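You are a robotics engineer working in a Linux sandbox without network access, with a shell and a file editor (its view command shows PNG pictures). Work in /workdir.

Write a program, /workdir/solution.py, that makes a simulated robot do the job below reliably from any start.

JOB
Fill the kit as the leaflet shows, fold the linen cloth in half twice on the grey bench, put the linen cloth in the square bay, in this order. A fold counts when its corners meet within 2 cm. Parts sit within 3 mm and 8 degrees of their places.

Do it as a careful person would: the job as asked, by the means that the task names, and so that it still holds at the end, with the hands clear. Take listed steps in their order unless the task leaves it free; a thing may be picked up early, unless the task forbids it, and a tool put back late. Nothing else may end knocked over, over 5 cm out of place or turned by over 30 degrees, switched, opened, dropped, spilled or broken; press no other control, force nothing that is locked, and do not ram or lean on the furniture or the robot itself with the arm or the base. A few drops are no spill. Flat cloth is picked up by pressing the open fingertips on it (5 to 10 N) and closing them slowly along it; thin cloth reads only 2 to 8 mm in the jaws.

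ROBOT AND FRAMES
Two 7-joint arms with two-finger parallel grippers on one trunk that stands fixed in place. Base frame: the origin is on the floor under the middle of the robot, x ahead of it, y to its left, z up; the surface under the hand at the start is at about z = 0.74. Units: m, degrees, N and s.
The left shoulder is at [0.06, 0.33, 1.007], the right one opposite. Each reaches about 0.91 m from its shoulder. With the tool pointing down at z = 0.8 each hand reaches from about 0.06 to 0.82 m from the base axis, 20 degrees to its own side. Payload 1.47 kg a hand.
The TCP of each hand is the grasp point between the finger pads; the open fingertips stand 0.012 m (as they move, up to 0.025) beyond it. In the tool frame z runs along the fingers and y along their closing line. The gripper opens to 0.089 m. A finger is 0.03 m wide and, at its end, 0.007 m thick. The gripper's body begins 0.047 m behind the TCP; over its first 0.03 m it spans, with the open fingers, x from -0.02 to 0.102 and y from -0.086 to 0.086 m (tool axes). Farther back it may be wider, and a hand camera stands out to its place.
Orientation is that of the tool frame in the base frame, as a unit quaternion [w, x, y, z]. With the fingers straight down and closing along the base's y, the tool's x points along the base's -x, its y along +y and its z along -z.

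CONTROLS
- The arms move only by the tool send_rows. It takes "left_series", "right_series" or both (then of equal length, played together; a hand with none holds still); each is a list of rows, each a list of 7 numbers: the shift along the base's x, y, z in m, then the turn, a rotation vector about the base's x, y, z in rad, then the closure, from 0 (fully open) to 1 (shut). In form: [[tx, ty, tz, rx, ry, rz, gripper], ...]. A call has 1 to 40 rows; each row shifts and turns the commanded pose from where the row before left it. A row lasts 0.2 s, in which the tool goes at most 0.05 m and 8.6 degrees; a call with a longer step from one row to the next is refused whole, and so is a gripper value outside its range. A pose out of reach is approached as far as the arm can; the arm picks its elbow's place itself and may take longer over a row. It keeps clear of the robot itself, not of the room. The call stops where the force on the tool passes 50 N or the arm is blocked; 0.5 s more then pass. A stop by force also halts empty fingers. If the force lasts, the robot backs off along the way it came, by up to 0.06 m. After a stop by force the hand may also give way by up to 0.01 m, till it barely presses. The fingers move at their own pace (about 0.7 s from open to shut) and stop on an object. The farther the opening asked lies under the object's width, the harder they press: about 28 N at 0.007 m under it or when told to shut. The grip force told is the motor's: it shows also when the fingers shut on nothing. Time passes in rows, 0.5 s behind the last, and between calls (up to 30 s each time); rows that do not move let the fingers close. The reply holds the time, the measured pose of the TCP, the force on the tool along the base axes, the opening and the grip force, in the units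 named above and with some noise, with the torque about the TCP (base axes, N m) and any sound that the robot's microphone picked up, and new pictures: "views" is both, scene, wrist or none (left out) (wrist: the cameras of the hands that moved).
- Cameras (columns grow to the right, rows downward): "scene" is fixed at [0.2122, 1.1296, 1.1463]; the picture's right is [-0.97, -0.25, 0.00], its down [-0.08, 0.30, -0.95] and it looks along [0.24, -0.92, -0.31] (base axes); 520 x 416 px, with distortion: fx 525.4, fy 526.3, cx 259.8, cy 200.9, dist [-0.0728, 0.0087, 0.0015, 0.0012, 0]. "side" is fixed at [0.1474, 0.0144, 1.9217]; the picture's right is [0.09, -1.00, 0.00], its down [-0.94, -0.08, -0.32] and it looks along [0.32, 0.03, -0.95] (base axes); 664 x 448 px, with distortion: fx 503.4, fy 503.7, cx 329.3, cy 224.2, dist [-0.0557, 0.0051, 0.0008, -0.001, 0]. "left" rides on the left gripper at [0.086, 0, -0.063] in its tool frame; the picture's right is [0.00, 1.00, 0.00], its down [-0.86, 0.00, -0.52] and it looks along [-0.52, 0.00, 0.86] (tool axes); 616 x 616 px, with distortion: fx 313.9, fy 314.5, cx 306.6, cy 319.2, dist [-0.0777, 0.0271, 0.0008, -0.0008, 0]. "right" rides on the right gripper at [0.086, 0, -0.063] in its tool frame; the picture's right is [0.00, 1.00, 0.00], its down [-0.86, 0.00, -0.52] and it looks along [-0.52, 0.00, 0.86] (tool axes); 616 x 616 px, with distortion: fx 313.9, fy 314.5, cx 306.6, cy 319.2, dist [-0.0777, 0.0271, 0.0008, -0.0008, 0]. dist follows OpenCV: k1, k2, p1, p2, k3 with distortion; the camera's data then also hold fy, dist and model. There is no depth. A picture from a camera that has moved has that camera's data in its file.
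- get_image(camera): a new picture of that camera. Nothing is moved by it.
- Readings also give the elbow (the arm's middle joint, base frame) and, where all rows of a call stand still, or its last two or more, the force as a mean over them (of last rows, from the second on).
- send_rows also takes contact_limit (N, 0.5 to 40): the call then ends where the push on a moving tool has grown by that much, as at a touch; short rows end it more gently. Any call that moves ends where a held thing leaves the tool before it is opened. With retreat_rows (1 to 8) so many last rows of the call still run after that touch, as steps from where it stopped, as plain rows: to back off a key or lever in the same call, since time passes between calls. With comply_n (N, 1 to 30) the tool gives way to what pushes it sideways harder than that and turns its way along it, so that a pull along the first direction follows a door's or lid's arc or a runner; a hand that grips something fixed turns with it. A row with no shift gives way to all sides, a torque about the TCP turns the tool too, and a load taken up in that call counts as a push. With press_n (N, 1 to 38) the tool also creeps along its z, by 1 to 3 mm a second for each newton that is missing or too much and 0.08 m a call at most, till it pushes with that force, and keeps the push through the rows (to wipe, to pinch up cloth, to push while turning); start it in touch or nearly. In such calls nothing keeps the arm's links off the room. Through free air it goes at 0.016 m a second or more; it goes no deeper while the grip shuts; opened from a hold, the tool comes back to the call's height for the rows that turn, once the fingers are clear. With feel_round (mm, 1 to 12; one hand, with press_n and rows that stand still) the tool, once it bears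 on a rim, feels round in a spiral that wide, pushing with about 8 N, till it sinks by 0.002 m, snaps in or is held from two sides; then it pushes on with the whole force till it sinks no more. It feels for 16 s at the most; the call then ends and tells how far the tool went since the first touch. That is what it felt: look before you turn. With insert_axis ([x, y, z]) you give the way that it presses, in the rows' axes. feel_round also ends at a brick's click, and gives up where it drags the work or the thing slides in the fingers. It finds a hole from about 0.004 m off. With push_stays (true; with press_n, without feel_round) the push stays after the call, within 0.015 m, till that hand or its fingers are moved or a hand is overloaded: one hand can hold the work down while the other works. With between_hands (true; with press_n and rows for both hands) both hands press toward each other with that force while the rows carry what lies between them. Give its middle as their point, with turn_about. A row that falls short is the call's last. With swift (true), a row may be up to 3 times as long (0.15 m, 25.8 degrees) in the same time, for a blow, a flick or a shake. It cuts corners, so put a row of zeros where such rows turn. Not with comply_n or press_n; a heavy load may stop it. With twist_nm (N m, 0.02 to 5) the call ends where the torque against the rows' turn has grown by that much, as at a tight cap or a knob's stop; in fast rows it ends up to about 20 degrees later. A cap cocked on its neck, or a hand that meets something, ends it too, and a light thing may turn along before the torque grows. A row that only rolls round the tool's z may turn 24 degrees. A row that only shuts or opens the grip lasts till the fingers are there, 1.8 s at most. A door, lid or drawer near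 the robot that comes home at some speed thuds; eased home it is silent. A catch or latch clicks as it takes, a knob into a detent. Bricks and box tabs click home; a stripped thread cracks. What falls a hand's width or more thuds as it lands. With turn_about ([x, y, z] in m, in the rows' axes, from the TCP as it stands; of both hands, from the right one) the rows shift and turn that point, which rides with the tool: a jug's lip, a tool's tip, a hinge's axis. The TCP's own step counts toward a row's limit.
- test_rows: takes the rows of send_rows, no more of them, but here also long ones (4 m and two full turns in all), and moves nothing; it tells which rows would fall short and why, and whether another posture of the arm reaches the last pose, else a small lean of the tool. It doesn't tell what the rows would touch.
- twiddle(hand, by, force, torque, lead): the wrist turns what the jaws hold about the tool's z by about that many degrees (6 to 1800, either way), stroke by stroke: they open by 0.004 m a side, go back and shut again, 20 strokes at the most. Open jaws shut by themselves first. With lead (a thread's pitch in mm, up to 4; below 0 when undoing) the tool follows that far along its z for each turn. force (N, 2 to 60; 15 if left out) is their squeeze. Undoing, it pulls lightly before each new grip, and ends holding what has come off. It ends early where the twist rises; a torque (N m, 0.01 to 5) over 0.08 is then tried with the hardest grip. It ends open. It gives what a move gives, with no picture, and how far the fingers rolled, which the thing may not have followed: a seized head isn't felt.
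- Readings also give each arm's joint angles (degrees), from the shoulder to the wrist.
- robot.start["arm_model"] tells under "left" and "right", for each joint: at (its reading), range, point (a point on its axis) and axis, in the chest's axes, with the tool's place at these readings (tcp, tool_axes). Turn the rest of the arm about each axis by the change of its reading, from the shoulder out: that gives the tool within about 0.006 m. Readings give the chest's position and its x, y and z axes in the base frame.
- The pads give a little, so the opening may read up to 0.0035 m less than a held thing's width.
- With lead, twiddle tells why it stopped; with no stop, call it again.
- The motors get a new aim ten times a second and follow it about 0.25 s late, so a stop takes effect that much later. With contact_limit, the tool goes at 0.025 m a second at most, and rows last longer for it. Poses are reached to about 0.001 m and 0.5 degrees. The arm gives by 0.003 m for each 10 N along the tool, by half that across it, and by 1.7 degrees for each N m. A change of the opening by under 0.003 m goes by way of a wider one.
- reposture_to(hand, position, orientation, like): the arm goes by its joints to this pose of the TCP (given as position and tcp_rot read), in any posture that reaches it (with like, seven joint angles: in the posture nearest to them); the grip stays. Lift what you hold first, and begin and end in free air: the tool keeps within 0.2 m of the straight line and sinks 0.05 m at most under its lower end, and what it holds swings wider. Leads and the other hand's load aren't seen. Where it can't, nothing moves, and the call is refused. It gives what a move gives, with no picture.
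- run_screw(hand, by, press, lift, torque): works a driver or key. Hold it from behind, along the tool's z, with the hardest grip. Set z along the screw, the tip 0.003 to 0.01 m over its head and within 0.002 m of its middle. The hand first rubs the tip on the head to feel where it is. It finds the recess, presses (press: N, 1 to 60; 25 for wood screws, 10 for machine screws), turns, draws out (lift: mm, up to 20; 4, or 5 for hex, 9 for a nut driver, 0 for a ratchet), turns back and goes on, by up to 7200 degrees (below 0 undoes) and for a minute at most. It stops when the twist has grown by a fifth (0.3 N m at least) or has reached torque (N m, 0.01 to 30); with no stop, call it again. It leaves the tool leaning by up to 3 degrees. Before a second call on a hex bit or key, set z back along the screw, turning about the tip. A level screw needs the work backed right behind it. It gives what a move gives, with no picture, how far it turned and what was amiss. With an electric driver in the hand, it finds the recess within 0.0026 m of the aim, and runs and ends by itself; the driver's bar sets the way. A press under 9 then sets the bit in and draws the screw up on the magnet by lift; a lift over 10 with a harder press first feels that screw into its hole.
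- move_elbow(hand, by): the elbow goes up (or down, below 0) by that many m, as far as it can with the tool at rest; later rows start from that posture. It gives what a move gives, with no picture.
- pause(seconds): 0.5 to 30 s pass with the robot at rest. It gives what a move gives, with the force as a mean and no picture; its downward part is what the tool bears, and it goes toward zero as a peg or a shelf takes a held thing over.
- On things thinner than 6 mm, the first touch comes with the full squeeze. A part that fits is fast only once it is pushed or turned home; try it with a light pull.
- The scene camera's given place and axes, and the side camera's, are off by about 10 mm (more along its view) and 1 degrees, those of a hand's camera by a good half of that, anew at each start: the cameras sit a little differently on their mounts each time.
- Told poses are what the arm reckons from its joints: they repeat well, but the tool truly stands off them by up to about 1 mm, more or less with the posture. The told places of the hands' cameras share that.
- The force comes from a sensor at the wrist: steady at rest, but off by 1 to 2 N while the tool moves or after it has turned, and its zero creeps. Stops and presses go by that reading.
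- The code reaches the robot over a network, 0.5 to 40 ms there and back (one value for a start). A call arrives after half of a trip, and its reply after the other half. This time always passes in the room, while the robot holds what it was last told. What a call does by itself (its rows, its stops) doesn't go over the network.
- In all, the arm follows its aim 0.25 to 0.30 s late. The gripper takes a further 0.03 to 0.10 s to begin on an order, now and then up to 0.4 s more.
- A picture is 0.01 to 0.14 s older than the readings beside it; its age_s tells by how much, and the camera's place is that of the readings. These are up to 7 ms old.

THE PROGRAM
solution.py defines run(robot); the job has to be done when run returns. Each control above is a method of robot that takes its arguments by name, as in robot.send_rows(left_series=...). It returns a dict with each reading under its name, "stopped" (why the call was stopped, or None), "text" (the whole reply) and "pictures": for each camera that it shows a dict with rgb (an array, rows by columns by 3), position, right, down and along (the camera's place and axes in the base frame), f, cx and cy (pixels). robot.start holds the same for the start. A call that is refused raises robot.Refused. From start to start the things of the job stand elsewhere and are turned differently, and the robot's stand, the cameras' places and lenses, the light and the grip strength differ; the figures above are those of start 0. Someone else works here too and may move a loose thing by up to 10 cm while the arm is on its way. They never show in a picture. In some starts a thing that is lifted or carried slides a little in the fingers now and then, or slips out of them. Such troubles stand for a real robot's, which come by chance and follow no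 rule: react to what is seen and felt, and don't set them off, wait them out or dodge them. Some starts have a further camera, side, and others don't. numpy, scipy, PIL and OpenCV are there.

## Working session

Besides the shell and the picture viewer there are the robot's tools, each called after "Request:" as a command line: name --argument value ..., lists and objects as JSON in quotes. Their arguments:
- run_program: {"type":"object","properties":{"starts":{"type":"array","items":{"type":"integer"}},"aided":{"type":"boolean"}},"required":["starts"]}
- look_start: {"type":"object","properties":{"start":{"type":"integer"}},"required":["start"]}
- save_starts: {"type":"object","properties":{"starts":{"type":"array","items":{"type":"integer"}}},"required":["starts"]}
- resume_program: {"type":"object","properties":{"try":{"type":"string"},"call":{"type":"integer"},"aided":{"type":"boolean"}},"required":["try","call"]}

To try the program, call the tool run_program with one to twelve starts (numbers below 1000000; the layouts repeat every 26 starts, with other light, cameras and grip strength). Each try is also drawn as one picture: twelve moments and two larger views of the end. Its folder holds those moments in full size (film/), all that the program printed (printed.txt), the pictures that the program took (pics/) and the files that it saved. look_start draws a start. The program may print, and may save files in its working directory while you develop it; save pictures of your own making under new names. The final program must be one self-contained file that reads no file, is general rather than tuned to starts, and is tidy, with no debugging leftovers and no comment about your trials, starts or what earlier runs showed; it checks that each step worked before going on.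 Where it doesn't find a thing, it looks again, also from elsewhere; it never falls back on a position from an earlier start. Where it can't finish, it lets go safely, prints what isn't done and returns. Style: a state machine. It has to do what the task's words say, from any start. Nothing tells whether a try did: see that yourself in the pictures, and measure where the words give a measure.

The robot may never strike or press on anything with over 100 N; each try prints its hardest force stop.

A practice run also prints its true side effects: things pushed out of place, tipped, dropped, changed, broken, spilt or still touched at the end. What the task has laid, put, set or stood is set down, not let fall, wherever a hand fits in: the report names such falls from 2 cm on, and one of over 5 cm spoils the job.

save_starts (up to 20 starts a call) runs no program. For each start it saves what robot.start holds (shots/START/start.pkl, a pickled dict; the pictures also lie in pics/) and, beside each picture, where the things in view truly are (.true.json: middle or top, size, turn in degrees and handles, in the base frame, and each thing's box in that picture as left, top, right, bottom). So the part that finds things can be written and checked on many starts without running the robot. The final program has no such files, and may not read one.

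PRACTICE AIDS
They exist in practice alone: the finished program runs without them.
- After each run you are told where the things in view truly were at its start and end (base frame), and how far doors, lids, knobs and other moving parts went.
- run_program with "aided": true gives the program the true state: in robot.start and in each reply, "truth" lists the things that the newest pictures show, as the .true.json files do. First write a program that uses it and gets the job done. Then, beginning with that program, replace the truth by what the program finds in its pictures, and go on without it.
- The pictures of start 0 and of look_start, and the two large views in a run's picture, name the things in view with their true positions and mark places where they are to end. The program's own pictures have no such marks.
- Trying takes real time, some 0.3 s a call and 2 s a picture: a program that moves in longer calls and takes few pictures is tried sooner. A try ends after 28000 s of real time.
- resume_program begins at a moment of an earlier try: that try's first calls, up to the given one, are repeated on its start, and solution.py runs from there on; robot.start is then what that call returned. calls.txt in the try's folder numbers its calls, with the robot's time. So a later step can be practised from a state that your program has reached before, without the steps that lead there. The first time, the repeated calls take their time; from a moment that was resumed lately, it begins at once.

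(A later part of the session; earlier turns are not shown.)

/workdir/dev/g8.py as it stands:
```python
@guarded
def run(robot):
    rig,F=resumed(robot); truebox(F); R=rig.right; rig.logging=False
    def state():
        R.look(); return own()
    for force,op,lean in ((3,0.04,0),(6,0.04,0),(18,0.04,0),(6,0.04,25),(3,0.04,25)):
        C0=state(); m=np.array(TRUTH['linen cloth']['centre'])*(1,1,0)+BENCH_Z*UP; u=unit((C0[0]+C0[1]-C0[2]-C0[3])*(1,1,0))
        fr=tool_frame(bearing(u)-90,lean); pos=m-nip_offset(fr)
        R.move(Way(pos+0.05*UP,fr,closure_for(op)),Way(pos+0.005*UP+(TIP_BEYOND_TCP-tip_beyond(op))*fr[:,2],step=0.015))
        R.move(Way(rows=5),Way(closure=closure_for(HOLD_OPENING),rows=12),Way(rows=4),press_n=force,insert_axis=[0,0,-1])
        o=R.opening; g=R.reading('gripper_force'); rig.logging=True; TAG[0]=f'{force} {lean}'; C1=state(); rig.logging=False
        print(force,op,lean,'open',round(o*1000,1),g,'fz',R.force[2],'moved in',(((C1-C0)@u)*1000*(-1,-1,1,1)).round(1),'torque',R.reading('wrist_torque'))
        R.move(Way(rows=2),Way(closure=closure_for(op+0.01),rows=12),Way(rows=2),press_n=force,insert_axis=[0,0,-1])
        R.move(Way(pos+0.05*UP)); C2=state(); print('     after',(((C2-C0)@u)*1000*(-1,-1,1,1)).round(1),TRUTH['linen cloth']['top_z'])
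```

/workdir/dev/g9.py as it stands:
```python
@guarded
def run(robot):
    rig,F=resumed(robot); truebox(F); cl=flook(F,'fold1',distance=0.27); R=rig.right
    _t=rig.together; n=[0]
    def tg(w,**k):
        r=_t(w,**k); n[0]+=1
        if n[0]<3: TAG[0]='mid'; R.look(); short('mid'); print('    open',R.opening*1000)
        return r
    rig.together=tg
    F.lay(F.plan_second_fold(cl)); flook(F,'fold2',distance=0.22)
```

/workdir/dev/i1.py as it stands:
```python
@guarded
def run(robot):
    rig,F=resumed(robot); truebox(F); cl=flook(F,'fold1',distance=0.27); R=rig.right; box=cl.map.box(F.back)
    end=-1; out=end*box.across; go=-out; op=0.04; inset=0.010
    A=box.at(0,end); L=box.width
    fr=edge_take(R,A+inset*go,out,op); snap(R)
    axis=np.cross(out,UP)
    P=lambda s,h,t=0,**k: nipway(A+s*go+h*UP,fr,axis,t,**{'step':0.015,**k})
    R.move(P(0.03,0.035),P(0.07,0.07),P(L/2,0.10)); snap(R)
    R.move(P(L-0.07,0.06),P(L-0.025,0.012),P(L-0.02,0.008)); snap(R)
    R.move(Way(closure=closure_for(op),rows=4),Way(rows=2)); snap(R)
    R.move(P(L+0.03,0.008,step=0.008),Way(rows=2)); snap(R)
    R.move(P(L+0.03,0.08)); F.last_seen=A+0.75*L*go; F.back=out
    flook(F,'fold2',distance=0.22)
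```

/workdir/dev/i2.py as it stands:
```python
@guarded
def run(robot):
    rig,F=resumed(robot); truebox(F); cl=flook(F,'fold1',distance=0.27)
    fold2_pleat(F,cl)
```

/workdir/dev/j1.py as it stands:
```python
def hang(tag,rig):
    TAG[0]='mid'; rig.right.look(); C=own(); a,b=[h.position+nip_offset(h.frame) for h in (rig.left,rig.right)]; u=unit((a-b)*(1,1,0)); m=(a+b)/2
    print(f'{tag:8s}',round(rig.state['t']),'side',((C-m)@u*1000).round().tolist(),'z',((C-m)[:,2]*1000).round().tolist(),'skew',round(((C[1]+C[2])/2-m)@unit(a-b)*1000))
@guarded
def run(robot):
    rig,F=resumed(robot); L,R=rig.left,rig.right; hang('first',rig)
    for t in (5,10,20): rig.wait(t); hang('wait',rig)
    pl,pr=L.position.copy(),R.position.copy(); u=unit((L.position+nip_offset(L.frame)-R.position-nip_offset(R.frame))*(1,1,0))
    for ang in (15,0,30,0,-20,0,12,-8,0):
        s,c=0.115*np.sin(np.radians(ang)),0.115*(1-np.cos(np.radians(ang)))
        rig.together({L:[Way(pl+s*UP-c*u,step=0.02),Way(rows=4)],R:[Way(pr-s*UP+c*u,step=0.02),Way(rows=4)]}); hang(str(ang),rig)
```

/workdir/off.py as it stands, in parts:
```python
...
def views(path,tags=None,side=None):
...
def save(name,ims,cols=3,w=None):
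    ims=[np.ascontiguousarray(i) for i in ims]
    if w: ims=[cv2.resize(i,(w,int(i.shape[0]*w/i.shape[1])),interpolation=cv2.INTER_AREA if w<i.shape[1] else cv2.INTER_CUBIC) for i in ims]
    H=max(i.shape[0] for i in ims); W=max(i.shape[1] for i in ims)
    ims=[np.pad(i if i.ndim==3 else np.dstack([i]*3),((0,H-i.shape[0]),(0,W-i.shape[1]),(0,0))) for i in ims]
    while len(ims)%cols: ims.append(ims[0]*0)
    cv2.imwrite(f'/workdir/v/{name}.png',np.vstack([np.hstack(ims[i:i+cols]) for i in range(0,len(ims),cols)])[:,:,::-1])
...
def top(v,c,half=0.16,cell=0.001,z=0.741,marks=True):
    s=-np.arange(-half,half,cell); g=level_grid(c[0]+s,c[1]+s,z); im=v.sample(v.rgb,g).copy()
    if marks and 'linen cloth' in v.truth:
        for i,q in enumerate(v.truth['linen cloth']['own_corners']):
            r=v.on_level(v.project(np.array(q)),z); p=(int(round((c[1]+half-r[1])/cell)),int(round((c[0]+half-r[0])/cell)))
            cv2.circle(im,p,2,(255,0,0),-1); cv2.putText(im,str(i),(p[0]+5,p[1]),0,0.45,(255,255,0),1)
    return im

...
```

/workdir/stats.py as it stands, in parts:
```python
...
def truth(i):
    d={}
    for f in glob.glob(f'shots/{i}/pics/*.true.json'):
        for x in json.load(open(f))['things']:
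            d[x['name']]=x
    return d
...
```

```bash
cd /workdir; cat > /tmp/a.py <<'F'
from off import *
ims=[]
for r in ('075_start2','075_start9'):
    V=views(r); F=[v for v in V if v.tag=='find_cloth']
    for v in (F[-5],F[-2]): ims.append(top(v,np.array(v.truth['linen cloth']['centre']),0.195,0.001))
    ims+=[cv2.resize(v.rgb,(390,390),interpolation=cv2.INTER_AREA) for v in V[-2:]]
for r in ('075_start6','075_start22'):
    F=views(r,['find_cloth'])
    for v in (F[1::3][1:5] if '6' in r else F[1::3][3:7]): ims.append(top(v,np.array(v.truth['linen cloth']['centre']),0.195,0.001))
save('a',ims,4)
F
./py /tmp/a.py
```

```text
(no output)
```

View /workdir/v/a.png

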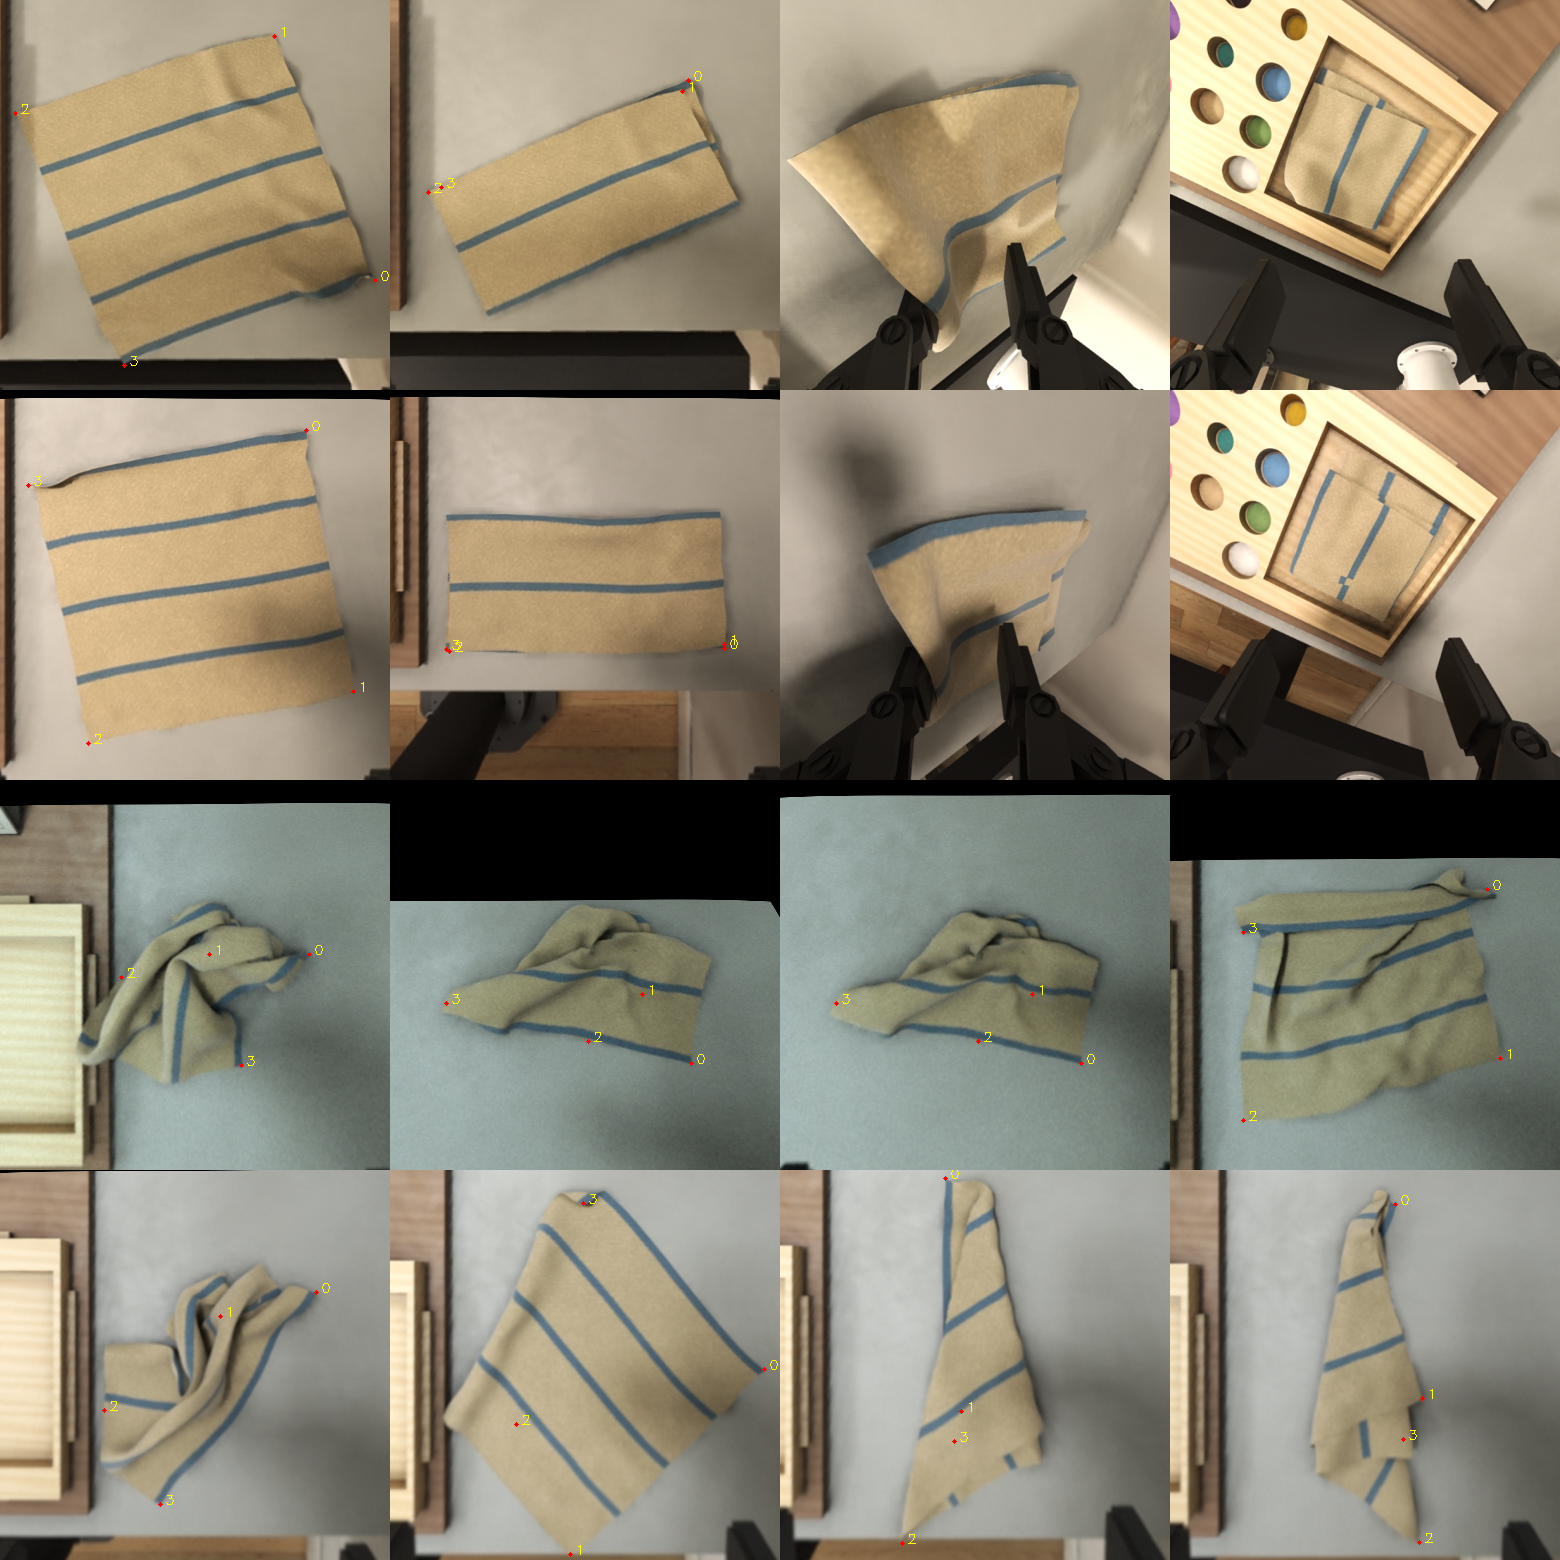

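```bash
cd /workdir; grep -h "^def \|\"\"\"" dev/i0.py dev/i1.py dev/i2.py dev/j1.py dev/k1.py dev/g7.py dev/g8.py dev/g9.py | cut -c1-150; for r in $(seq 33 62); do d=$(ls -d runs/0${r}_* | head -1); echo "$r: $(tail -n 4 $d/solution.py | tr '\n' ' ' | sed 's/.*rig,F=resumed(robot);*//' | tr -s ' ' | cut -c1-150) => $(grep -E '01:' $d/dev.txt | tail -1 | sed 's/.*\] //' | cut -c1-50)"; done
```

```text
def snap(R,tag='mid'):
def edge_take(R,point,out,opening,force=7,yawflip=None,rows=None):
    """point = middle between the pads; out = direction out of the cloth"""
def nipway(p,fr,axis,tilt,**k):
def mv(tag,C0,u):
def spied_lay(F,plan):
def pleat(F,box,inset,op,lift,force=8):
def along(tag,u,m):
def fold2_pleat(F,cl,op1=0.05,lift=0.05,op2=0.05,z2=0.008,inset=0.012,shift=0.0):
def fold2_small(F,cl,op=0.02,lean=0,force=7,shift=0.0,asym=0.0,off=0.0,dwell=10,per=0.0035):
    """shift: toward the open edge; asym: travel of the hand toward -across while closing; off: end place toward -across"""
def straddle(F,box,s,lean,outside,op=0.04,force=8,edge=1,lift=0.04):
def plough(F,E,out,op=0.04,gap=0.006,tilt=4.0,force=8,lean=0.0):
    """E edge point; inner finger stays"""
def slide(F,P,d,force=3,op=0.0):
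def final(F,tag='fold2'):
def stepwise(F,cl,op,shift,force=8,steps=8,lift=True):
def twostage(F,cl,op,shift,mid=0.018,up=0.008,force=8,lean=0,lay=True,only=None):
def run(robot):
def run(robot):
def hang(tag,rig):
def run(robot):
def truepl(p):
def grip_seen(grip,view):
def pocket_shift(*a):
def run(robot):
def run(robot):
def run(robot):
def run(robot):
33:  if n[0]<3: TAG[0]='mid'; R.look(); short('mid') return r rig.together=tg F.lay(min(plans,key=lambda p:p.cost)); flook(F,'fold2',distance=0.22)  => 01:18 02:28 03:32 12:15 13:15 23:22
34:  o=R.opening; g=R.reading('gripper_force'); rig.logging=True; TAG[0]=f'{force} {lean}'; C1=state(); rig.logging=False print(force,op,lean,'open',round => 
35:  if n[0]<3: TAG[0]='mid'; R.look(); short('mid'); print(' open',R.opening*1000) return r rig.together=tg F.lay(F.plan_second_fold(cl)); flook(F,'fold2 => 01:35 02:39 03:25 12:8 13:13 23:18
36:  R.move(Way(closure=closure_for(op),rows=4),Way(rows=2)); snap(R) R.move(P(L+0.03,0.008,step=0.008),Way(rows=2)); snap(R) R.move(P(L+0.03,0.08)); F.la => 01:10 02:281 03:273 12:271 13:263 23:8
37:  R.move(Way(closure=closure_for(op),rows=4),Way(rows=2)); snap(R) R.move(P(L+0.03,0.008,step=0.008),Way(rows=2)); snap(R) R.move(P(L+0.03,0.08)); F.la => 01:170 02:192 03:186 12:48 13:44 23:7
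38:  truebox(F); cl=flook(F,'fold1',distance=0.27); R=rig.right; box=cl.map.box(F.back) pleat(F,box,0.012,0.06,0.04) spied_lay(F,F.plan_second_fold(cl,0.0 => 01:17 02:23 03:24 12:16 13:14 23:4
39:  truebox(F); cl=flook(F,'fold1',distance=0.27) fold2_pleat(F,cl)  => 01:22 02:34 03:32 12:24 13:22 23:4
40:  truebox(F); cl=flook(F,'fold1',distance=0.27); R=rig.right fold2_small(F,cl,0.02)  => 01:15 02:268 03:267 12:254 13:253 23:2
41:  truebox(F); cl=flook(F,'fold1',distance=0.27); R=rig.right fold2_small(F,cl,0.02,25,shift=-0.015)  => 01:10 02:270 03:264 12:261 13:255 23:6
42:  truebox(F); cl=flook(F,'fold1',distance=0.27); R=rig.right box=cl.map.box(F.back); straddle(F,box,0,12,0.006); straddle(F,box,0.0,-0.01,0.012)  => 01:10 02:280 03:274 12:270 13:264 23:6
43:  box=cl.map.box(F.back); u,m=box.across,box.middle for e in (1,-1): N,fr=plough(F,box.at(e,0),e*box.back); along("pl",u,m); R.move(Way(R.position+0.04 => 01:10 02:280 03:274 12:270 13:264 23:6
44:  truebox(F); cl=flook(F,'fold1',distance=0.27); R=rig.right cl=fold2_small(F,cl,0.04,asym=0.02); b=cl.map.box(F.back); slide(F,b.middle,0.025*b.back); => 01:21 02:64 03:48 12:71 13:48 23:26
45:  truebox(F); cl=flook(F,'fold1',distance=0.27); R=rig.right fold2_pleat(F,cl,op1=0.04,lift=0.025,op2=0.045,z2=0.006,inset=0.068)  => 01:39 02:54 03:172 12:27 13:154 23:176
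46:  truebox(F); cl=flook(F,'fold1',distance=0.27); R=rig.right fold2_small(F,cl,0.05,force=30)  => 01:10 02:280 03:274 12:270 13:264 23:6
47:  truebox(F); cl=flook(F,'fold1',distance=0.27); R=rig.right fold2_small(F,cl,0.05,force=8,shift=-0.028)  => 01:22 02:30 03:31 12:9 13:10 23:4
48:  def S(t): TAG[0]="mid"; R.look(); along(t,u,m) slide(F,box.at(1,-1)-0.03*box.back+0.04*u,-0.012*u,3); S("slide1") slide(F,box.at(1,-1)-0.03*box.back+ => 01:10 02:280 03:274 12:270 13:264 23:6
49:  def S(t): TAG[0]="mid"; R.look(); along(t,u,m) slide(F,box.at(1,-1)-0.03*box.back+0.04*u,-0.012*u,4); S("slide1") slide(F,box.at(1,-1)-0.03*box.back+ => 01:9 02:281 03:275 12:272 13:266 23:6
50:  TAG[0]='mid'; R.look(); diag('pulled'); print(L.force,R.force) rig.together({h:[Way(h.position+0.08*UP,step=0.02)] for h in ends}); F.withdraw_left() => 01:8 02:268 03:271 12:275 13:278 23:4
51:  truebox(F); cl=flook(F,'fold1',distance=0.27); R=rig.right stepwise(F,cl,0.08,0.0)  => 01:10 02:280 03:274 12:270 13:264 23:6
52:  pl,pr=L.position.copy(),R.position.copy(); u=unit((L.position+nip_offset(L.frame)-R.position-nip_offset(R.frame))*(1,1,0)) for ang in (15,0,30,0,-20, => 
53:  truebox(F); cl=flook(F,'fold1',distance=0.27); R=rig.right twostage(F,cl,0.07,0.0)  => 01:36 02:33 03:31 12:23 13:18 23:5
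54:  truebox(F); cl=flook(F,'fold1',distance=0.27); R=rig.right twostage(F,cl,0.06,0.02,0.016,0.008)  => 01:31 02:30 03:30 12:8 13:5 23:4
55:  truebox(F); cl=flook(F,'fold1',distance=0.27); R=rig.right twostage(F,cl,0.06,-0.025,0.016,0.006)  => 01:53 02:7 03:56 12:56 13:50 23:52
56:  truebox(F); cl=flook(F,'fold1',distance=0.27); R=rig.right twostage(F,cl,0.06,0.0,0.016,0.006)  => 01:5 02:7 03:35 12:12 13:34 23:40
57:  truebox(F); cl=flook(F,'fold1',distance=0.27); R=rig.right twostage(F,cl,0.06,0.0,0.024,None,10)  => 01:5 02:5 03:44 12:5 13:40 23:40
58:  truebox(F); cl=flook(F,'fold1',distance=0.27); R=rig.right twostage(F,cl,0.085,0.0,0.03,None,10)  => 01:6 02:6 03:17 12:11 13:17 23:13
59:  truebox(F); cl=flook(F,'fold1',distance=0.27); R=rig.right rig.left.travel(Way(vec(0.36,0.45,LOOK_Z),tool_frame(-200.0))); stow(F,fold2y(F,cl))  => 01:5 02:13 03:13 12:11 13:17 23:20
60:  truebox(F); R=rig.right hangtest(F,0.088,0.03,16)  => 01:7 02:185 03:190 12:191 13:196 23:5
61:  truebox(F); R=rig.right hangtest(F,0.088,0.055,10)  => 01:3 02:201 03:207 12:202 13:208 23:6
62:  truebox(F); R=rig.right hangtest(F,0.088,0.03,10,-0.022)  => 01:6 02:205 03:211 12:210 13:216 23:6
```

```bash
cd /workdir; sed -n '/^def mv/,/^def spied/p;/^def along/,/^def fold2_pleat/p;/^def stepwise/,$p' dev/i0.py | cut -c1-260; for r in 051 057 058 060 061 062; do echo == $r; grep -v -e area -e '^fold1' runs/${r}_start0/dev.txt | cut -c1-170; done
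```

```text
def mv(tag,C0,u):
    C=own(); print('   ',tag,'in',(((C-C0)@u)*1000*(-1,-1,1,1)).round(0),'top',TRUTH['linen cloth']['top_z'])
def spied_lay(F,plan):
def along(tag,u,m):
    C=own(); print(f'   {tag:8s}',((C-m)@u*1000).round().astype(int).tolist(),'depth',((C-m)@np.cross(UP,u)*1000).round().astype(int).tolist(),'top',round(TRUTH['linen cloth']['top_z']*1000-740))
def fold2_pleat(F,cl,op1=0.05,lift=0.05,op2=0.05,z2=0.008,inset=0.012,shift=0.0):
def stepwise(F,cl,op,shift,force=8,steps=8,lift=True):
    R=F.rig.right; box=cl.map.box(F.back); fr=min([tool_frame(bearing(box.back)+s) for s in (0,180)],key=lambda f:abs(R.roll(box.middle,f)))
    pos=lambda p,h,o=0.0: p+h*UP-nip_offset(fr)+(TIP_BEYOND_TCP-tip_beyond(o))*fr[:,2]*(o>0)
    M=box.middle+shift*box.back
    R.move(Way(vec(R.position[:2],max(R.position[2],0.83))),Way(pos(M,0.06),fr,closure_for(op)),Way(pos(M,0.005,op),step=0.015))
    along('flat',box.across,box.middle); ims=[]
    R.move(Way(rows=8),press_n=force,insert_axis=[0,0,-1])
    for o in np.linspace(op,HOLD_OPENING,steps+1)[1:]:
        R.move(Way(closure=closure_for(o),rows=int(np.ceil(op/steps/0.0025))),Way(rows=2),press_n=force,insert_axis=[0,0,-1])
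        TAG[0]='mid'; R.look(); along(f'{R.opening*1000:.1f} f{R.force[2]:.0f}',box.across,box.middle)
    if lift:
        R.move(Way(R.position+0.08*UP,step=0.015),Way(R.position+0.2*UP,step=0.02),Way(rows=5)); R.look(); C=own(); print('  hang below nip',((R.position+nip_offset(fr)-C)[:,2]*1000).round(),'depth',((C-M)@box.back*1000).round(),R.opening*1000)
def twostage(F,cl,op,shift,mid=0.018,up=0.008,force=8,lean=0,lay=True,only=None):
    global ATTITUDES
    keep=ATTITUDES; ATTITUDES=np.array([(0,0,lean),(180,0,-lean)])
    R=F.rig.right; box=cl.map.box(F.back); plan=F.plan_second_fold(cl,op); ATTITUDES=keep
    print('  plan',op,shift,mid,up,pplan(plan,F.kit)); fr=plan.takes[0].ways[0].frame
    def S(tag): TAG[0]='mid'; R.look(); along(tag+f' {R.opening*1000:.1f}',box.across,box.middle)
    pos=lambda p,h,o=0.0: p+h*UP-nip_offset(fr)+(TIP_BEYOND_TCP-tip_beyond(o))*fr[:,2]*(o>0)
    M=box.middle+shift*box.back
    R.move(Way(vec(R.position[:2],max(R.position[2],0.83))),Way(pos(M,0.06),fr,closure_for(op)),Way(pos(M,0.005,op),step=0.015))
    along('flat',box.across,box.middle)
    R.move(Way(rows=8),Way(closure=closure_for(mid),rows=int((op-mid)/0.003)),Way(rows=3),press_n=force,insert_axis=[0,0,-1]); S('gather')
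    if up is None: R.move(Way(rows=4),Way(closure=1.0),Way(rows=3),press_n=force,insert_axis=[0,0,-1])
    elif up<0: R.move(Way(pos(M,-up),rows=2),Way(rows=2),Way(closure=1.0),Way(rows=3))
    else: R.move(Way(pos(M,up),rows=2),Way(closure=closure_for(HOLD_OPENING),rows=6),Way(rows=3))
    S('squeeze')
    F.approach=F.take=lambda *a:None
    _t=F.rig.together; n=[0]
    def tg(w,**k):
        r=_t(w,**k); n[0]+=1
        if n[0]<2:
            R.look(); C=own(); print('  hang',((R.position+nip_offset(R.frame)-C)[:,2]*1000).round(),'depth',((C-R.position)@R.frame[:,0]*1000).round(),round(R.opening*1000,1))
        return r
    F.rig.together=tg; _lay(F,plan); F.rig.together=_t; del F.approach,F.take
    return final(F)
== 051
   flat     [-141, -131, 139, 133] depth [65, 62, 66, 66] top 18
   70.7 f9  [-136, -126, 136, 130] depth [64, 61, 63, 64] top 21
   59.5 f8  [-131, -122, 130, 124] depth [63, 60, 62, 63] top 25
   50.5 f8  [-126, -117, 126, 120] depth [63, 60, 62, 63] top 27
   40.8 f8  [-122, -112, 121, 115] depth [62, 59, 62, 63] top 28
   30.0 f8  [-116, -107, 116, 111] depth [63, 60, 62, 63] top 30
   19.2 f8  [-111, -101, 111, 105] depth [63, 60, 62, 63] top 31
   11.5 f8  [-112, -99, 107, 102] depth [63, 60, 64, 64] top 31
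   8.8 f8   [-112, -98, 106, 102] depth [63, 60, 64, 64] top 31
  hang below nip [188. 107. 117. 192.] depth [-74.  30.  66. -48.] 8.8
== 057
  plan 0.06 0.0 0.024 None cost 0.0 back -180 n6 end [-0.04 -0.34] [((0, 0, 0), (0, 0, 0))]
   flat     [-133, -140, 135, 138] depth [65, 61, 65, 65] top 14
   gather 22.7 [-115, -121, 116, 121] depth [63, 61, 63, 64] top 26
   squeeze 4.7 [-113, -116, 109, 121] depth [62, 59, 61, 64] top 29
  hang [119. 121. 116. 144.] depth [-56. -50. -57. -28.] 2.5
fold2 0.28 0.762 z [0, 0, 2, 0] 01:5 02:5 03:44 12:5 13:40 23:40
   final    [136, 137, 140, 169] depth [75, 70, 73, 46] top 22
== 058
  plan 0.085 0.0 0.03 None cost 0.0 back -180 n6 end [-0.05 -0.34] [((0, 0, 0), (0, 0, 0))]
   flat     [-132, -139, 136, 139] depth [65, 61, 64, 64] top 14
   gather 29.3 [-104, -111, 109, 113] depth [62, 59, 60, 62] top 38
   squeeze 2.7 [-98, -98, 100, 111] depth [63, 60, 58, 61] top 40
  hang [105. 109.  99. 112.] depth [-53. -45. -64. -56.] 2.7
fold2 0.26 0.77 z [0, 0, 3, 4] 01:6 02:6 03:17 12:11 13:17 23:13
   final    [138, 138, 142, 154] depth [66, 60, 70, 65] top 30
== 060
test 0.088 0.03 16 0.0 {} c0-c1 -7 c3-c2 3
  grab 76.7 z -38.2
  held 0.34 0.785 z [3, 1, 2, 1] 01:7 02:185 03:190 12:191 13:196 23:5
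  ! 299.8 ['stopped in row 5 (right hand): the held thing left the tool; the commanded pose is now the measured one']
TROUBLE stopped in row 5 (right hand): the held thing left the tool; the commanded pose is now the measured one
== 061
test 0.088 0.055 10 0.0 {} c0-c1 -7 c3-c2 3
  grab 3.5 z 1.2
  held 0.36 0.782 z [3, 2, 1, 1] 01:3 02:201 03:207 12:202 13:208 23:6
  hang [103. 105. 107. 118.] depth [63. 60. 53. 46.] side [ -8. -13.  28.   4.] 3.5
== 062
test 0.088 0.03 10 -0.022 {} c0-c1 -7 c3-c2 3
  grab 3.2 z 1.3
  held 0.36 0.782 z [3, 2, 2, 1] 01:6 02:205 03:211 12:210 13:216 23:6
  hang [100. 105. 106. 120.] depth [71. 65. 81. 71.] side [-33. -32.  17.   4.] 3.2
```

```bash
cd /workdir && wc -l src/*.py dev/*.py && cat src/a_base.py src/b_motion.py
```

```text
    87 src/a_base.py
   268 src/b_motion.py
   107 src/c_camera.py
   231 src/d_kit.py
   241 src/e_parts.py
   158 src/f_plan.py
   174 src/g_filler.py
   205 src/h_cloth.py
   440 src/i_folder.py
   219 src/z_job.py
     2 dev/arm.py
    57 dev/cl0.py
    17 dev/cl1.py
    38 dev/devlib.py
    26 dev/e1.py
    14 dev/e10.py
    27 dev/e2.py
    16 dev/e3.py
    30 dev/e4.py
    15 dev/e5.py
    15 dev/e6.py
    28 dev/e7.py
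    22 dev/e8.py
    18 dev/e9.py
    16 dev/f1.py
    19 dev/f2.py
    45 dev/g0.py
    10 dev/g1.py
     7 dev/g2.py
    12 dev/g3.py
    17 dev/g4.py
    12 dev/g5.py
     8 dev/g6.py
    15 dev/g7.py
    14 dev/g8.py
    10 dev/g9.py
    23 dev/h0.py
   135 dev/i0.py
    14 dev/i1.py
     4 dev/i2.py
    16 dev/j0.py
    11 dev/j1.py
    40 dev/j2.py
    43 dev/k1.py
    39 dev/k2.py
    93 dev/k3.py
    26 dev/kin.py
    49 dev/lib0.py
    74 dev/m0.py
     8 dev/m1.py
    23 dev/n1.py
    35 dev/s1.py
    20 dev/s2.py
    24 dev/t_col.py
    35 dev/t_parts.py
    26 dev/t_plan.py
  3378 total
"""Fill the class kit, fold the linen cloth twice and lay it in the square bay.

The job runs as a state machine (class Job, at the end).  Everything is found
with the two hand cameras, which are first calibrated on the kit's pockets.
Lengths are in metres and angles in degrees unless a name says otherwise.
"""
import itertools
from collections import Counter
from dataclasses import dataclass, replace
from enum import Enum, auto
from functools import cached_property, lru_cache

import cv2
import numpy as np
from scipy import ndimage
from scipy.optimize import least_squares
from scipy.spatial.transform import Rotation


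class Trouble(Exception):
    """A step did not work; the state machine decides what follows."""


# --------------------------------------------------------------------------
# Geometry
# --------------------------------------------------------------------------

UP = np.array([0.0, 0.0, 1.0])
TOOL_DOWN = np.diag([-1.0, 1.0, -1.0])


def vec(*parts):
    return np.hstack(parts).astype(float)


def norm(v):
    return np.linalg.norm(v, axis=-1)


def unit(v):
    v = np.asarray(v, float)
    return v / np.maximum(norm(v), 1e-12)[..., None]


def wrap(angle):
    return (angle + 180.0) % 360.0 - 180.0


def bearing(v):
    return np.degrees(np.arctan2(v[..., 1], v[..., 0]))


def heading(angle):
    return np.array([np.cos(np.radians(angle)), np.sin(np.radians(angle)), 0.0])


def angle_between(a, b):
    return np.degrees(np.arccos(np.clip(unit(a) @ unit(b), -1.0, 1.0)))


def turn(axis, angle):
    return from_rotvec(unit(axis) * np.radians(angle))


def from_rotvec(v):
    return cv2.Rodrigues(np.asarray(v, float))[0]


def to_rotvec(matrix):
    return Rotation.from_matrix(matrix).as_rotvec()


def swing(a, b):
    """Rotation vector of the least turn that takes direction a to direction b."""
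    return unit(np.cross(a, b)) * np.radians(angle_between(a, b))


def tool_frame(yaw, lean=0.0):
    """Fingers down with the camera toward -heading(yaw); lean tips them under the camera."""
    return turn(UP, yaw) @ turn([0, 1, 0], lean) @ TOOL_DOWN


def yaw_and_swing(frame):
    tip = swing(-UP, frame[:, 2])
    return bearing(-(from_rotvec(-tip) @ frame)[:, 0]), tip


# --------------------------------------------------------------------------
# Arms
# --------------------------------------------------------------------------

FULL_OPENING = 0.0887
TIP_BEYOND_TCP = 0.025
WRIST_BEHIND_TCP = 0.247
WRIST_OFFSET = 0.076
WRIST_RANGE = (0.165, 0.640)
ROW_SHIFT = 0.04
ROW_TURN = 8.0
ROWS_PER_CALL = 40


def closure_for(opening):
    return float(np.clip(1.0 - opening / FULL_OPENING, 0.0, 1.0))


def tip_beyond(opening):
    """The fingers swing: the wider they stand, the less they reach beyond the TCP."""
    return TIP_BEYOND_TCP - 9.3 * (opening / 2 - 0.007) ** 2


def gripper_boxes(opening):
    """The gripper as boxes in the tool frame, each as its low and its high corner."""
    half, tip = opening / 2, tip_beyond(opening)
    finger = [((-0.0155, half, tip - 0.010), (0.0155, half + 0.0075, tip)),
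              ((-0.0160, half, tip - 0.050), (0.0160, half + 0.0135, tip - 0.010)),
              ((-0.0160, half, tip - 0.058), (0.0160, half + 0.0300, tip - 0.044)),
              ((-0.0160, half, tip - 0.100), (0.0160, half + 0.0500, tip - 0.056))]
    mirrored = [((low[0], -high[1], low[2]), (high[0], -low[1], high[2])) for low, high in finger]
    body = [((-0.024, -0.052, -0.080), (0.024, 0.052, -0.046)),
            ((-0.057, -0.052, -0.250), (0.060, 0.052, -0.078)),
            ((0.060, -0.026, -0.120), (0.106, 0.026, -0.060))]
    return np.array(finger + mirrored + body)


def gripper_points(position, frame, opening):
    boxes = gripper_boxes(opening)
    shares = np.array(list(itertools.product((0, 0.25, 0.5, 0.75, 1), (0, 0.5, 1), (0, 0.5, 1))))
    return position + (boxes[:, :1] + shares * (boxes[:, 1:] - boxes[:, :1])).reshape(-1, 3) @ frame.T


class Chain:
    """An arm's joints, from the model that the robot tells at the start."""

    def __init__(self, model, chest):
        self.rest = vec(model["at"])
        self.points = np.array(model["point"]) + vec(chest)
        self.axes = unit(model["axis"])
        self.limits = np.array(model["range"]).T
        self.tcp, self.frame = vec(model["tcp"]) + vec(chest), np.array(model["tool_axes"]).T

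    def pose(self, angles):
        """Place and frame of the tool, and point and axis of each joint."""
        frame, shift, points, axes = np.eye(3), np.zeros(3), [], []
        for point, axis, angle in zip(self.points, self.axes, angles - self.rest):
            points.append(frame @ point + shift)
            axes.append(frame @ axis)
            frame = frame @ turn(axis, angle)
            shift = points[-1] - frame @ point
        return frame @ self.tcp + shift, frame @ self.frame, np.array(points), np.array(axes)

    def solve(self, position, frame, angles, free=np.ones(7)):
        """Joint angles for a pose, found from the given ones; None if there are none."""
        for _ in range(60):
            at, turned, points, axes = self.pose(angles)
            error = vec(position - at, 0.3 * to_rotvec(frame @ turned.T))
            if norm(error) < 1e-3:
                return angles
            jacobian = np.vstack([np.cross(axes, at - points).T, 0.3 * axes.T]) * free
            step = jacobian.T @ np.linalg.solve(jacobian @ jacobian.T + 1e-4 * np.eye(6), error)
            angles = np.clip(angles + np.degrees(step) * min(1.0, 0.3 / (abs(step).max() + 1e-9)), *self.limits)
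        return None

    def elbow(self, angles):
        return self.pose(angles)[2][2]


@dataclass
class Way:
    """A waypoint; what is left out stays as it is."""
    position: np.ndarray = None
    frame: np.ndarray = None
    closure: float = None
    step: float = ROW_SHIFT
    rows: int = 1


class Hand:
    """One arm with its gripper and camera; keeps track of the commanded pose."""

    def __init__(self, rig, side):
        self.rig, self.side = rig, side
        model = rig.state["arm_model"][side]
        self.chain = Chain(model, rig.state["chest position"])
        self.shoulder = self.chain.points[0]
        self.mirror = np.sign(self.chain.axes[0, 2])
        self.closure = closure_for(self.opening)
        self.mount_error, self.colour_cast = np.zeros(6), np.zeros(2)
        self.resync()

    def reading(self, name):
        return np.array(self.rig.state[f"{self.side}_{name}"], float)

    @property
    def opening(self):
        return float(self.reading("opening"))

    @property
    def force(self):
        return self.reading("contact_force")

    def measured(self):
        w, x, y, z = self.reading("tcp_rot")
        return self.reading("position"), Rotation.from_quat([x, y, z, w]).as_matrix()

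    def resync(self):
        self.position, self.frame = self.measured()

    def azimuth(self, position, frame):
        return bearing(position - WRIST_BEHIND_TCP * frame[:, 2] - self.shoulder)

    def roll(self, position, frame):
        """How far a pose turns the last joint from the middle of its range."""
        return wrap(yaw_and_swing(frame)[0] - self.azimuth(position, frame) - 180.0)

    def reach_margin(self, position, frame):
        """Distance by which a pose lies inside the arm's range."""
        along = frame[:, 2]
        arm = position - WRIST_BEHIND_TCP * along - self.shoulder
        ahead = arm @ along
        span = np.hypot(ahead, norm(arm - ahead * along) - WRIST_OFFSET)
        return min(span - WRIST_RANGE[0], WRIST_RANGE[1] - span)

    def can_take(self, position, frame, margin=0.0):
        return self.reach_margin(position, frame) > margin and abs(self.roll(position, frame)) < 160.0

    def within_reach(self, way, margin=0.02):
        """The waypoint, drawn in or out as far as the arm's range asks."""
        outward = heading(bearing(way.position - self.shoulder))
        for shift in sorted(np.arange(-0.3, 0.2, 0.01), key=abs):
            if self.reach_margin(way.position + shift * outward, way.frame) > margin:
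                return replace(way, position=way.position + shift * outward)
        raise Trouble("a pose was out of reach")

    def legs(self, ways):
        """Start and end of each leg, with yaws unwound so that the last joint stays in range."""
        yaw, tip = yaw_and_swing(self.frame)
        middle = self.azimuth(self.position, self.frame) - 180.0
        guess = middle - self.mirror * self.reading("joint angles")[6]
        here = vec(self.position, guess + wrap(yaw - guess), tip, self.closure)
        frame, legs = self.frame, []
        for way in ways:
            there = here.copy()
            if way.position is not None:
                there[:3] = way.position
            if way.frame is not None:
                frame = way.frame
                yaw, there[4:7] = yaw_and_swing(frame)
                middle += wrap(self.azimuth(there[:3], frame) - 180.0 - middle)
                there[3] = middle + wrap(yaw - middle)
            if way.closure is not None:
                there[7] = way.closure
            turned = abs(there[3] - here[3]) + np.degrees(norm(there[4:7] - here[4:7]))
            count = max(way.rows, norm(there[:3] - here[:3]) / way.step, turned / ROW_TURN)
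            legs.append((here, there, int(np.ceil(count - 1e-6))))
            here = there
        return legs

    def rows(self, legs):
        """Rows for send_rows, each with the commanded pose it leads to."""
        position, frame, rows = self.position, self.frame, []
        for here, there, count in legs:
            for share in np.arange(1, count + 1) / count:
                at = here + (there - here) * share
                new_frame = from_rotvec(at[4:7]) @ tool_frame(at[3])
                row = vec(at[:3] - position, to_rotvec(new_frame @ frame.T), np.clip(at[7], 0.0, 1.0))
                position, frame = at[:3], new_frame
                rows.append((row.tolist(), position, frame))
        return rows

    def move(self, *ways, **options):
        return self.rig.play({self: self.rows(self.legs(ways))}, **options)

    def easy_posture(self, position, frame):
        """Joint angles for a pose, with the elbow high and not outside the shoulder."""
        def awkwardness(angles):
            elbow = self.chain.elbow(angles) - self.shoulder
            return 4.0 * max(0.0, -self.mirror * elbow[1]) + abs(angles[2]) / 1000.0

        azimuth, roll = self.azimuth(position, frame), self.roll(position, frame)
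        postures = []
        for twist in (0.0, -20.0, 20.0, -40.0, 40.0):
            guess = vec(self.mirror * azimuth - twist, 0, twist, 90, 0, 80, -self.mirror * roll)
            postures.append(self.chain.solve(position, frame, guess, free=vec(1, 1, 0, 1, 1, 1, 1)))
        return min((angles for angles in postures if angles is not None), key=awkwardness, default=None)

    def travel(self, way):
        """A long move through free air that ends in an easy posture."""
        angles = self.easy_posture(way.position, way.frame)
        if angles is None:
            raise Trouble("a pose was out of reach")
        x, y, z, w = Rotation.from_matrix(way.frame).as_quat()
        try:
            reply = self.rig.note(self.rig.robot.reposture_to(
                hand=self.side, position=way.position.tolist(), orientation=[w, x, y, z], like=angles.tolist()))
        except self.rig.robot.Refused as refusal:
            raise Trouble(f"move refused: {refusal}") from None
        self.resync()
        if reply["stopped"]:
            raise Trouble(reply["stopped"])

    def feasible(self, *ways):
        rows = [row for row, _, _ in self.rows(self.legs(ways))][:ROWS_PER_CALL]
        reply = self.rig.robot.test_rows(**{f"{self.side}_series": rows})
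        return "would fall short" not in reply["text"]

    def look(self):
        self.rig.wait(0.5)
        reply = self.rig.note(self.rig.robot.get_image(camera=self.side))
        return View(reply["pictures"][self.side], self)


class Rig:
    """The robot with its latest readings."""

    def __init__(self, robot):
        self.robot = robot
        self.state = dict(robot.start)
        self.left, self.right = Hand(self, "left"), Hand(self, "right")

    def note(self, reply):
        self.state.update(reply)
        return reply

    def wait(self, seconds):
        self.note(self.robot.pause(seconds=seconds))

    def together(self, ways, **options):
        """Move the hands so that each passes its waypoints at the same moments as the other."""
        legs = {hand: hand.legs(own) for hand, own in ways.items()}
        counts = np.max([[leg[2] for leg in own] for own in legs.values()], 0)
        return self.play({hand: hand.rows([(*leg[:2], count) for leg, count in zip(own, counts)])
                          for hand, own in legs.items()}, **options)

    def play(self, plans, **options):
        """Send the rows.  True where a touch that was asked for ended the move."""
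        for first in range(0, len(next(iter(plans.values()))), ROWS_PER_CALL):
            part = {hand: rows[first:first + ROWS_PER_CALL] for hand, rows in plans.items()}
            series = {f"{hand.side}_series": [row[0] for row in rows] for hand, rows in part.items()}
            try:
                reply = self.note(self.robot.send_rows(views="none", **series, **options))
            except self.robot.Refused as refusal:
                raise Trouble(f"move refused: {refusal}") from None
            short = "out of reach" in reply["text"]
            for hand, rows in part.items():
                row, hand.position, hand.frame = rows[-1]
                hand.closure = row[6]
                if reply["stopped"] or short or "press_n" in options:
                    hand.resync()
            if reply["stopped"] and ("as much as was asked" in reply["stopped"] or "feel_round" in options):
                return True
            if reply["stopped"] or short:
                raise Trouble(reply["stopped"] or "a pose was out of reach")
        return False
```

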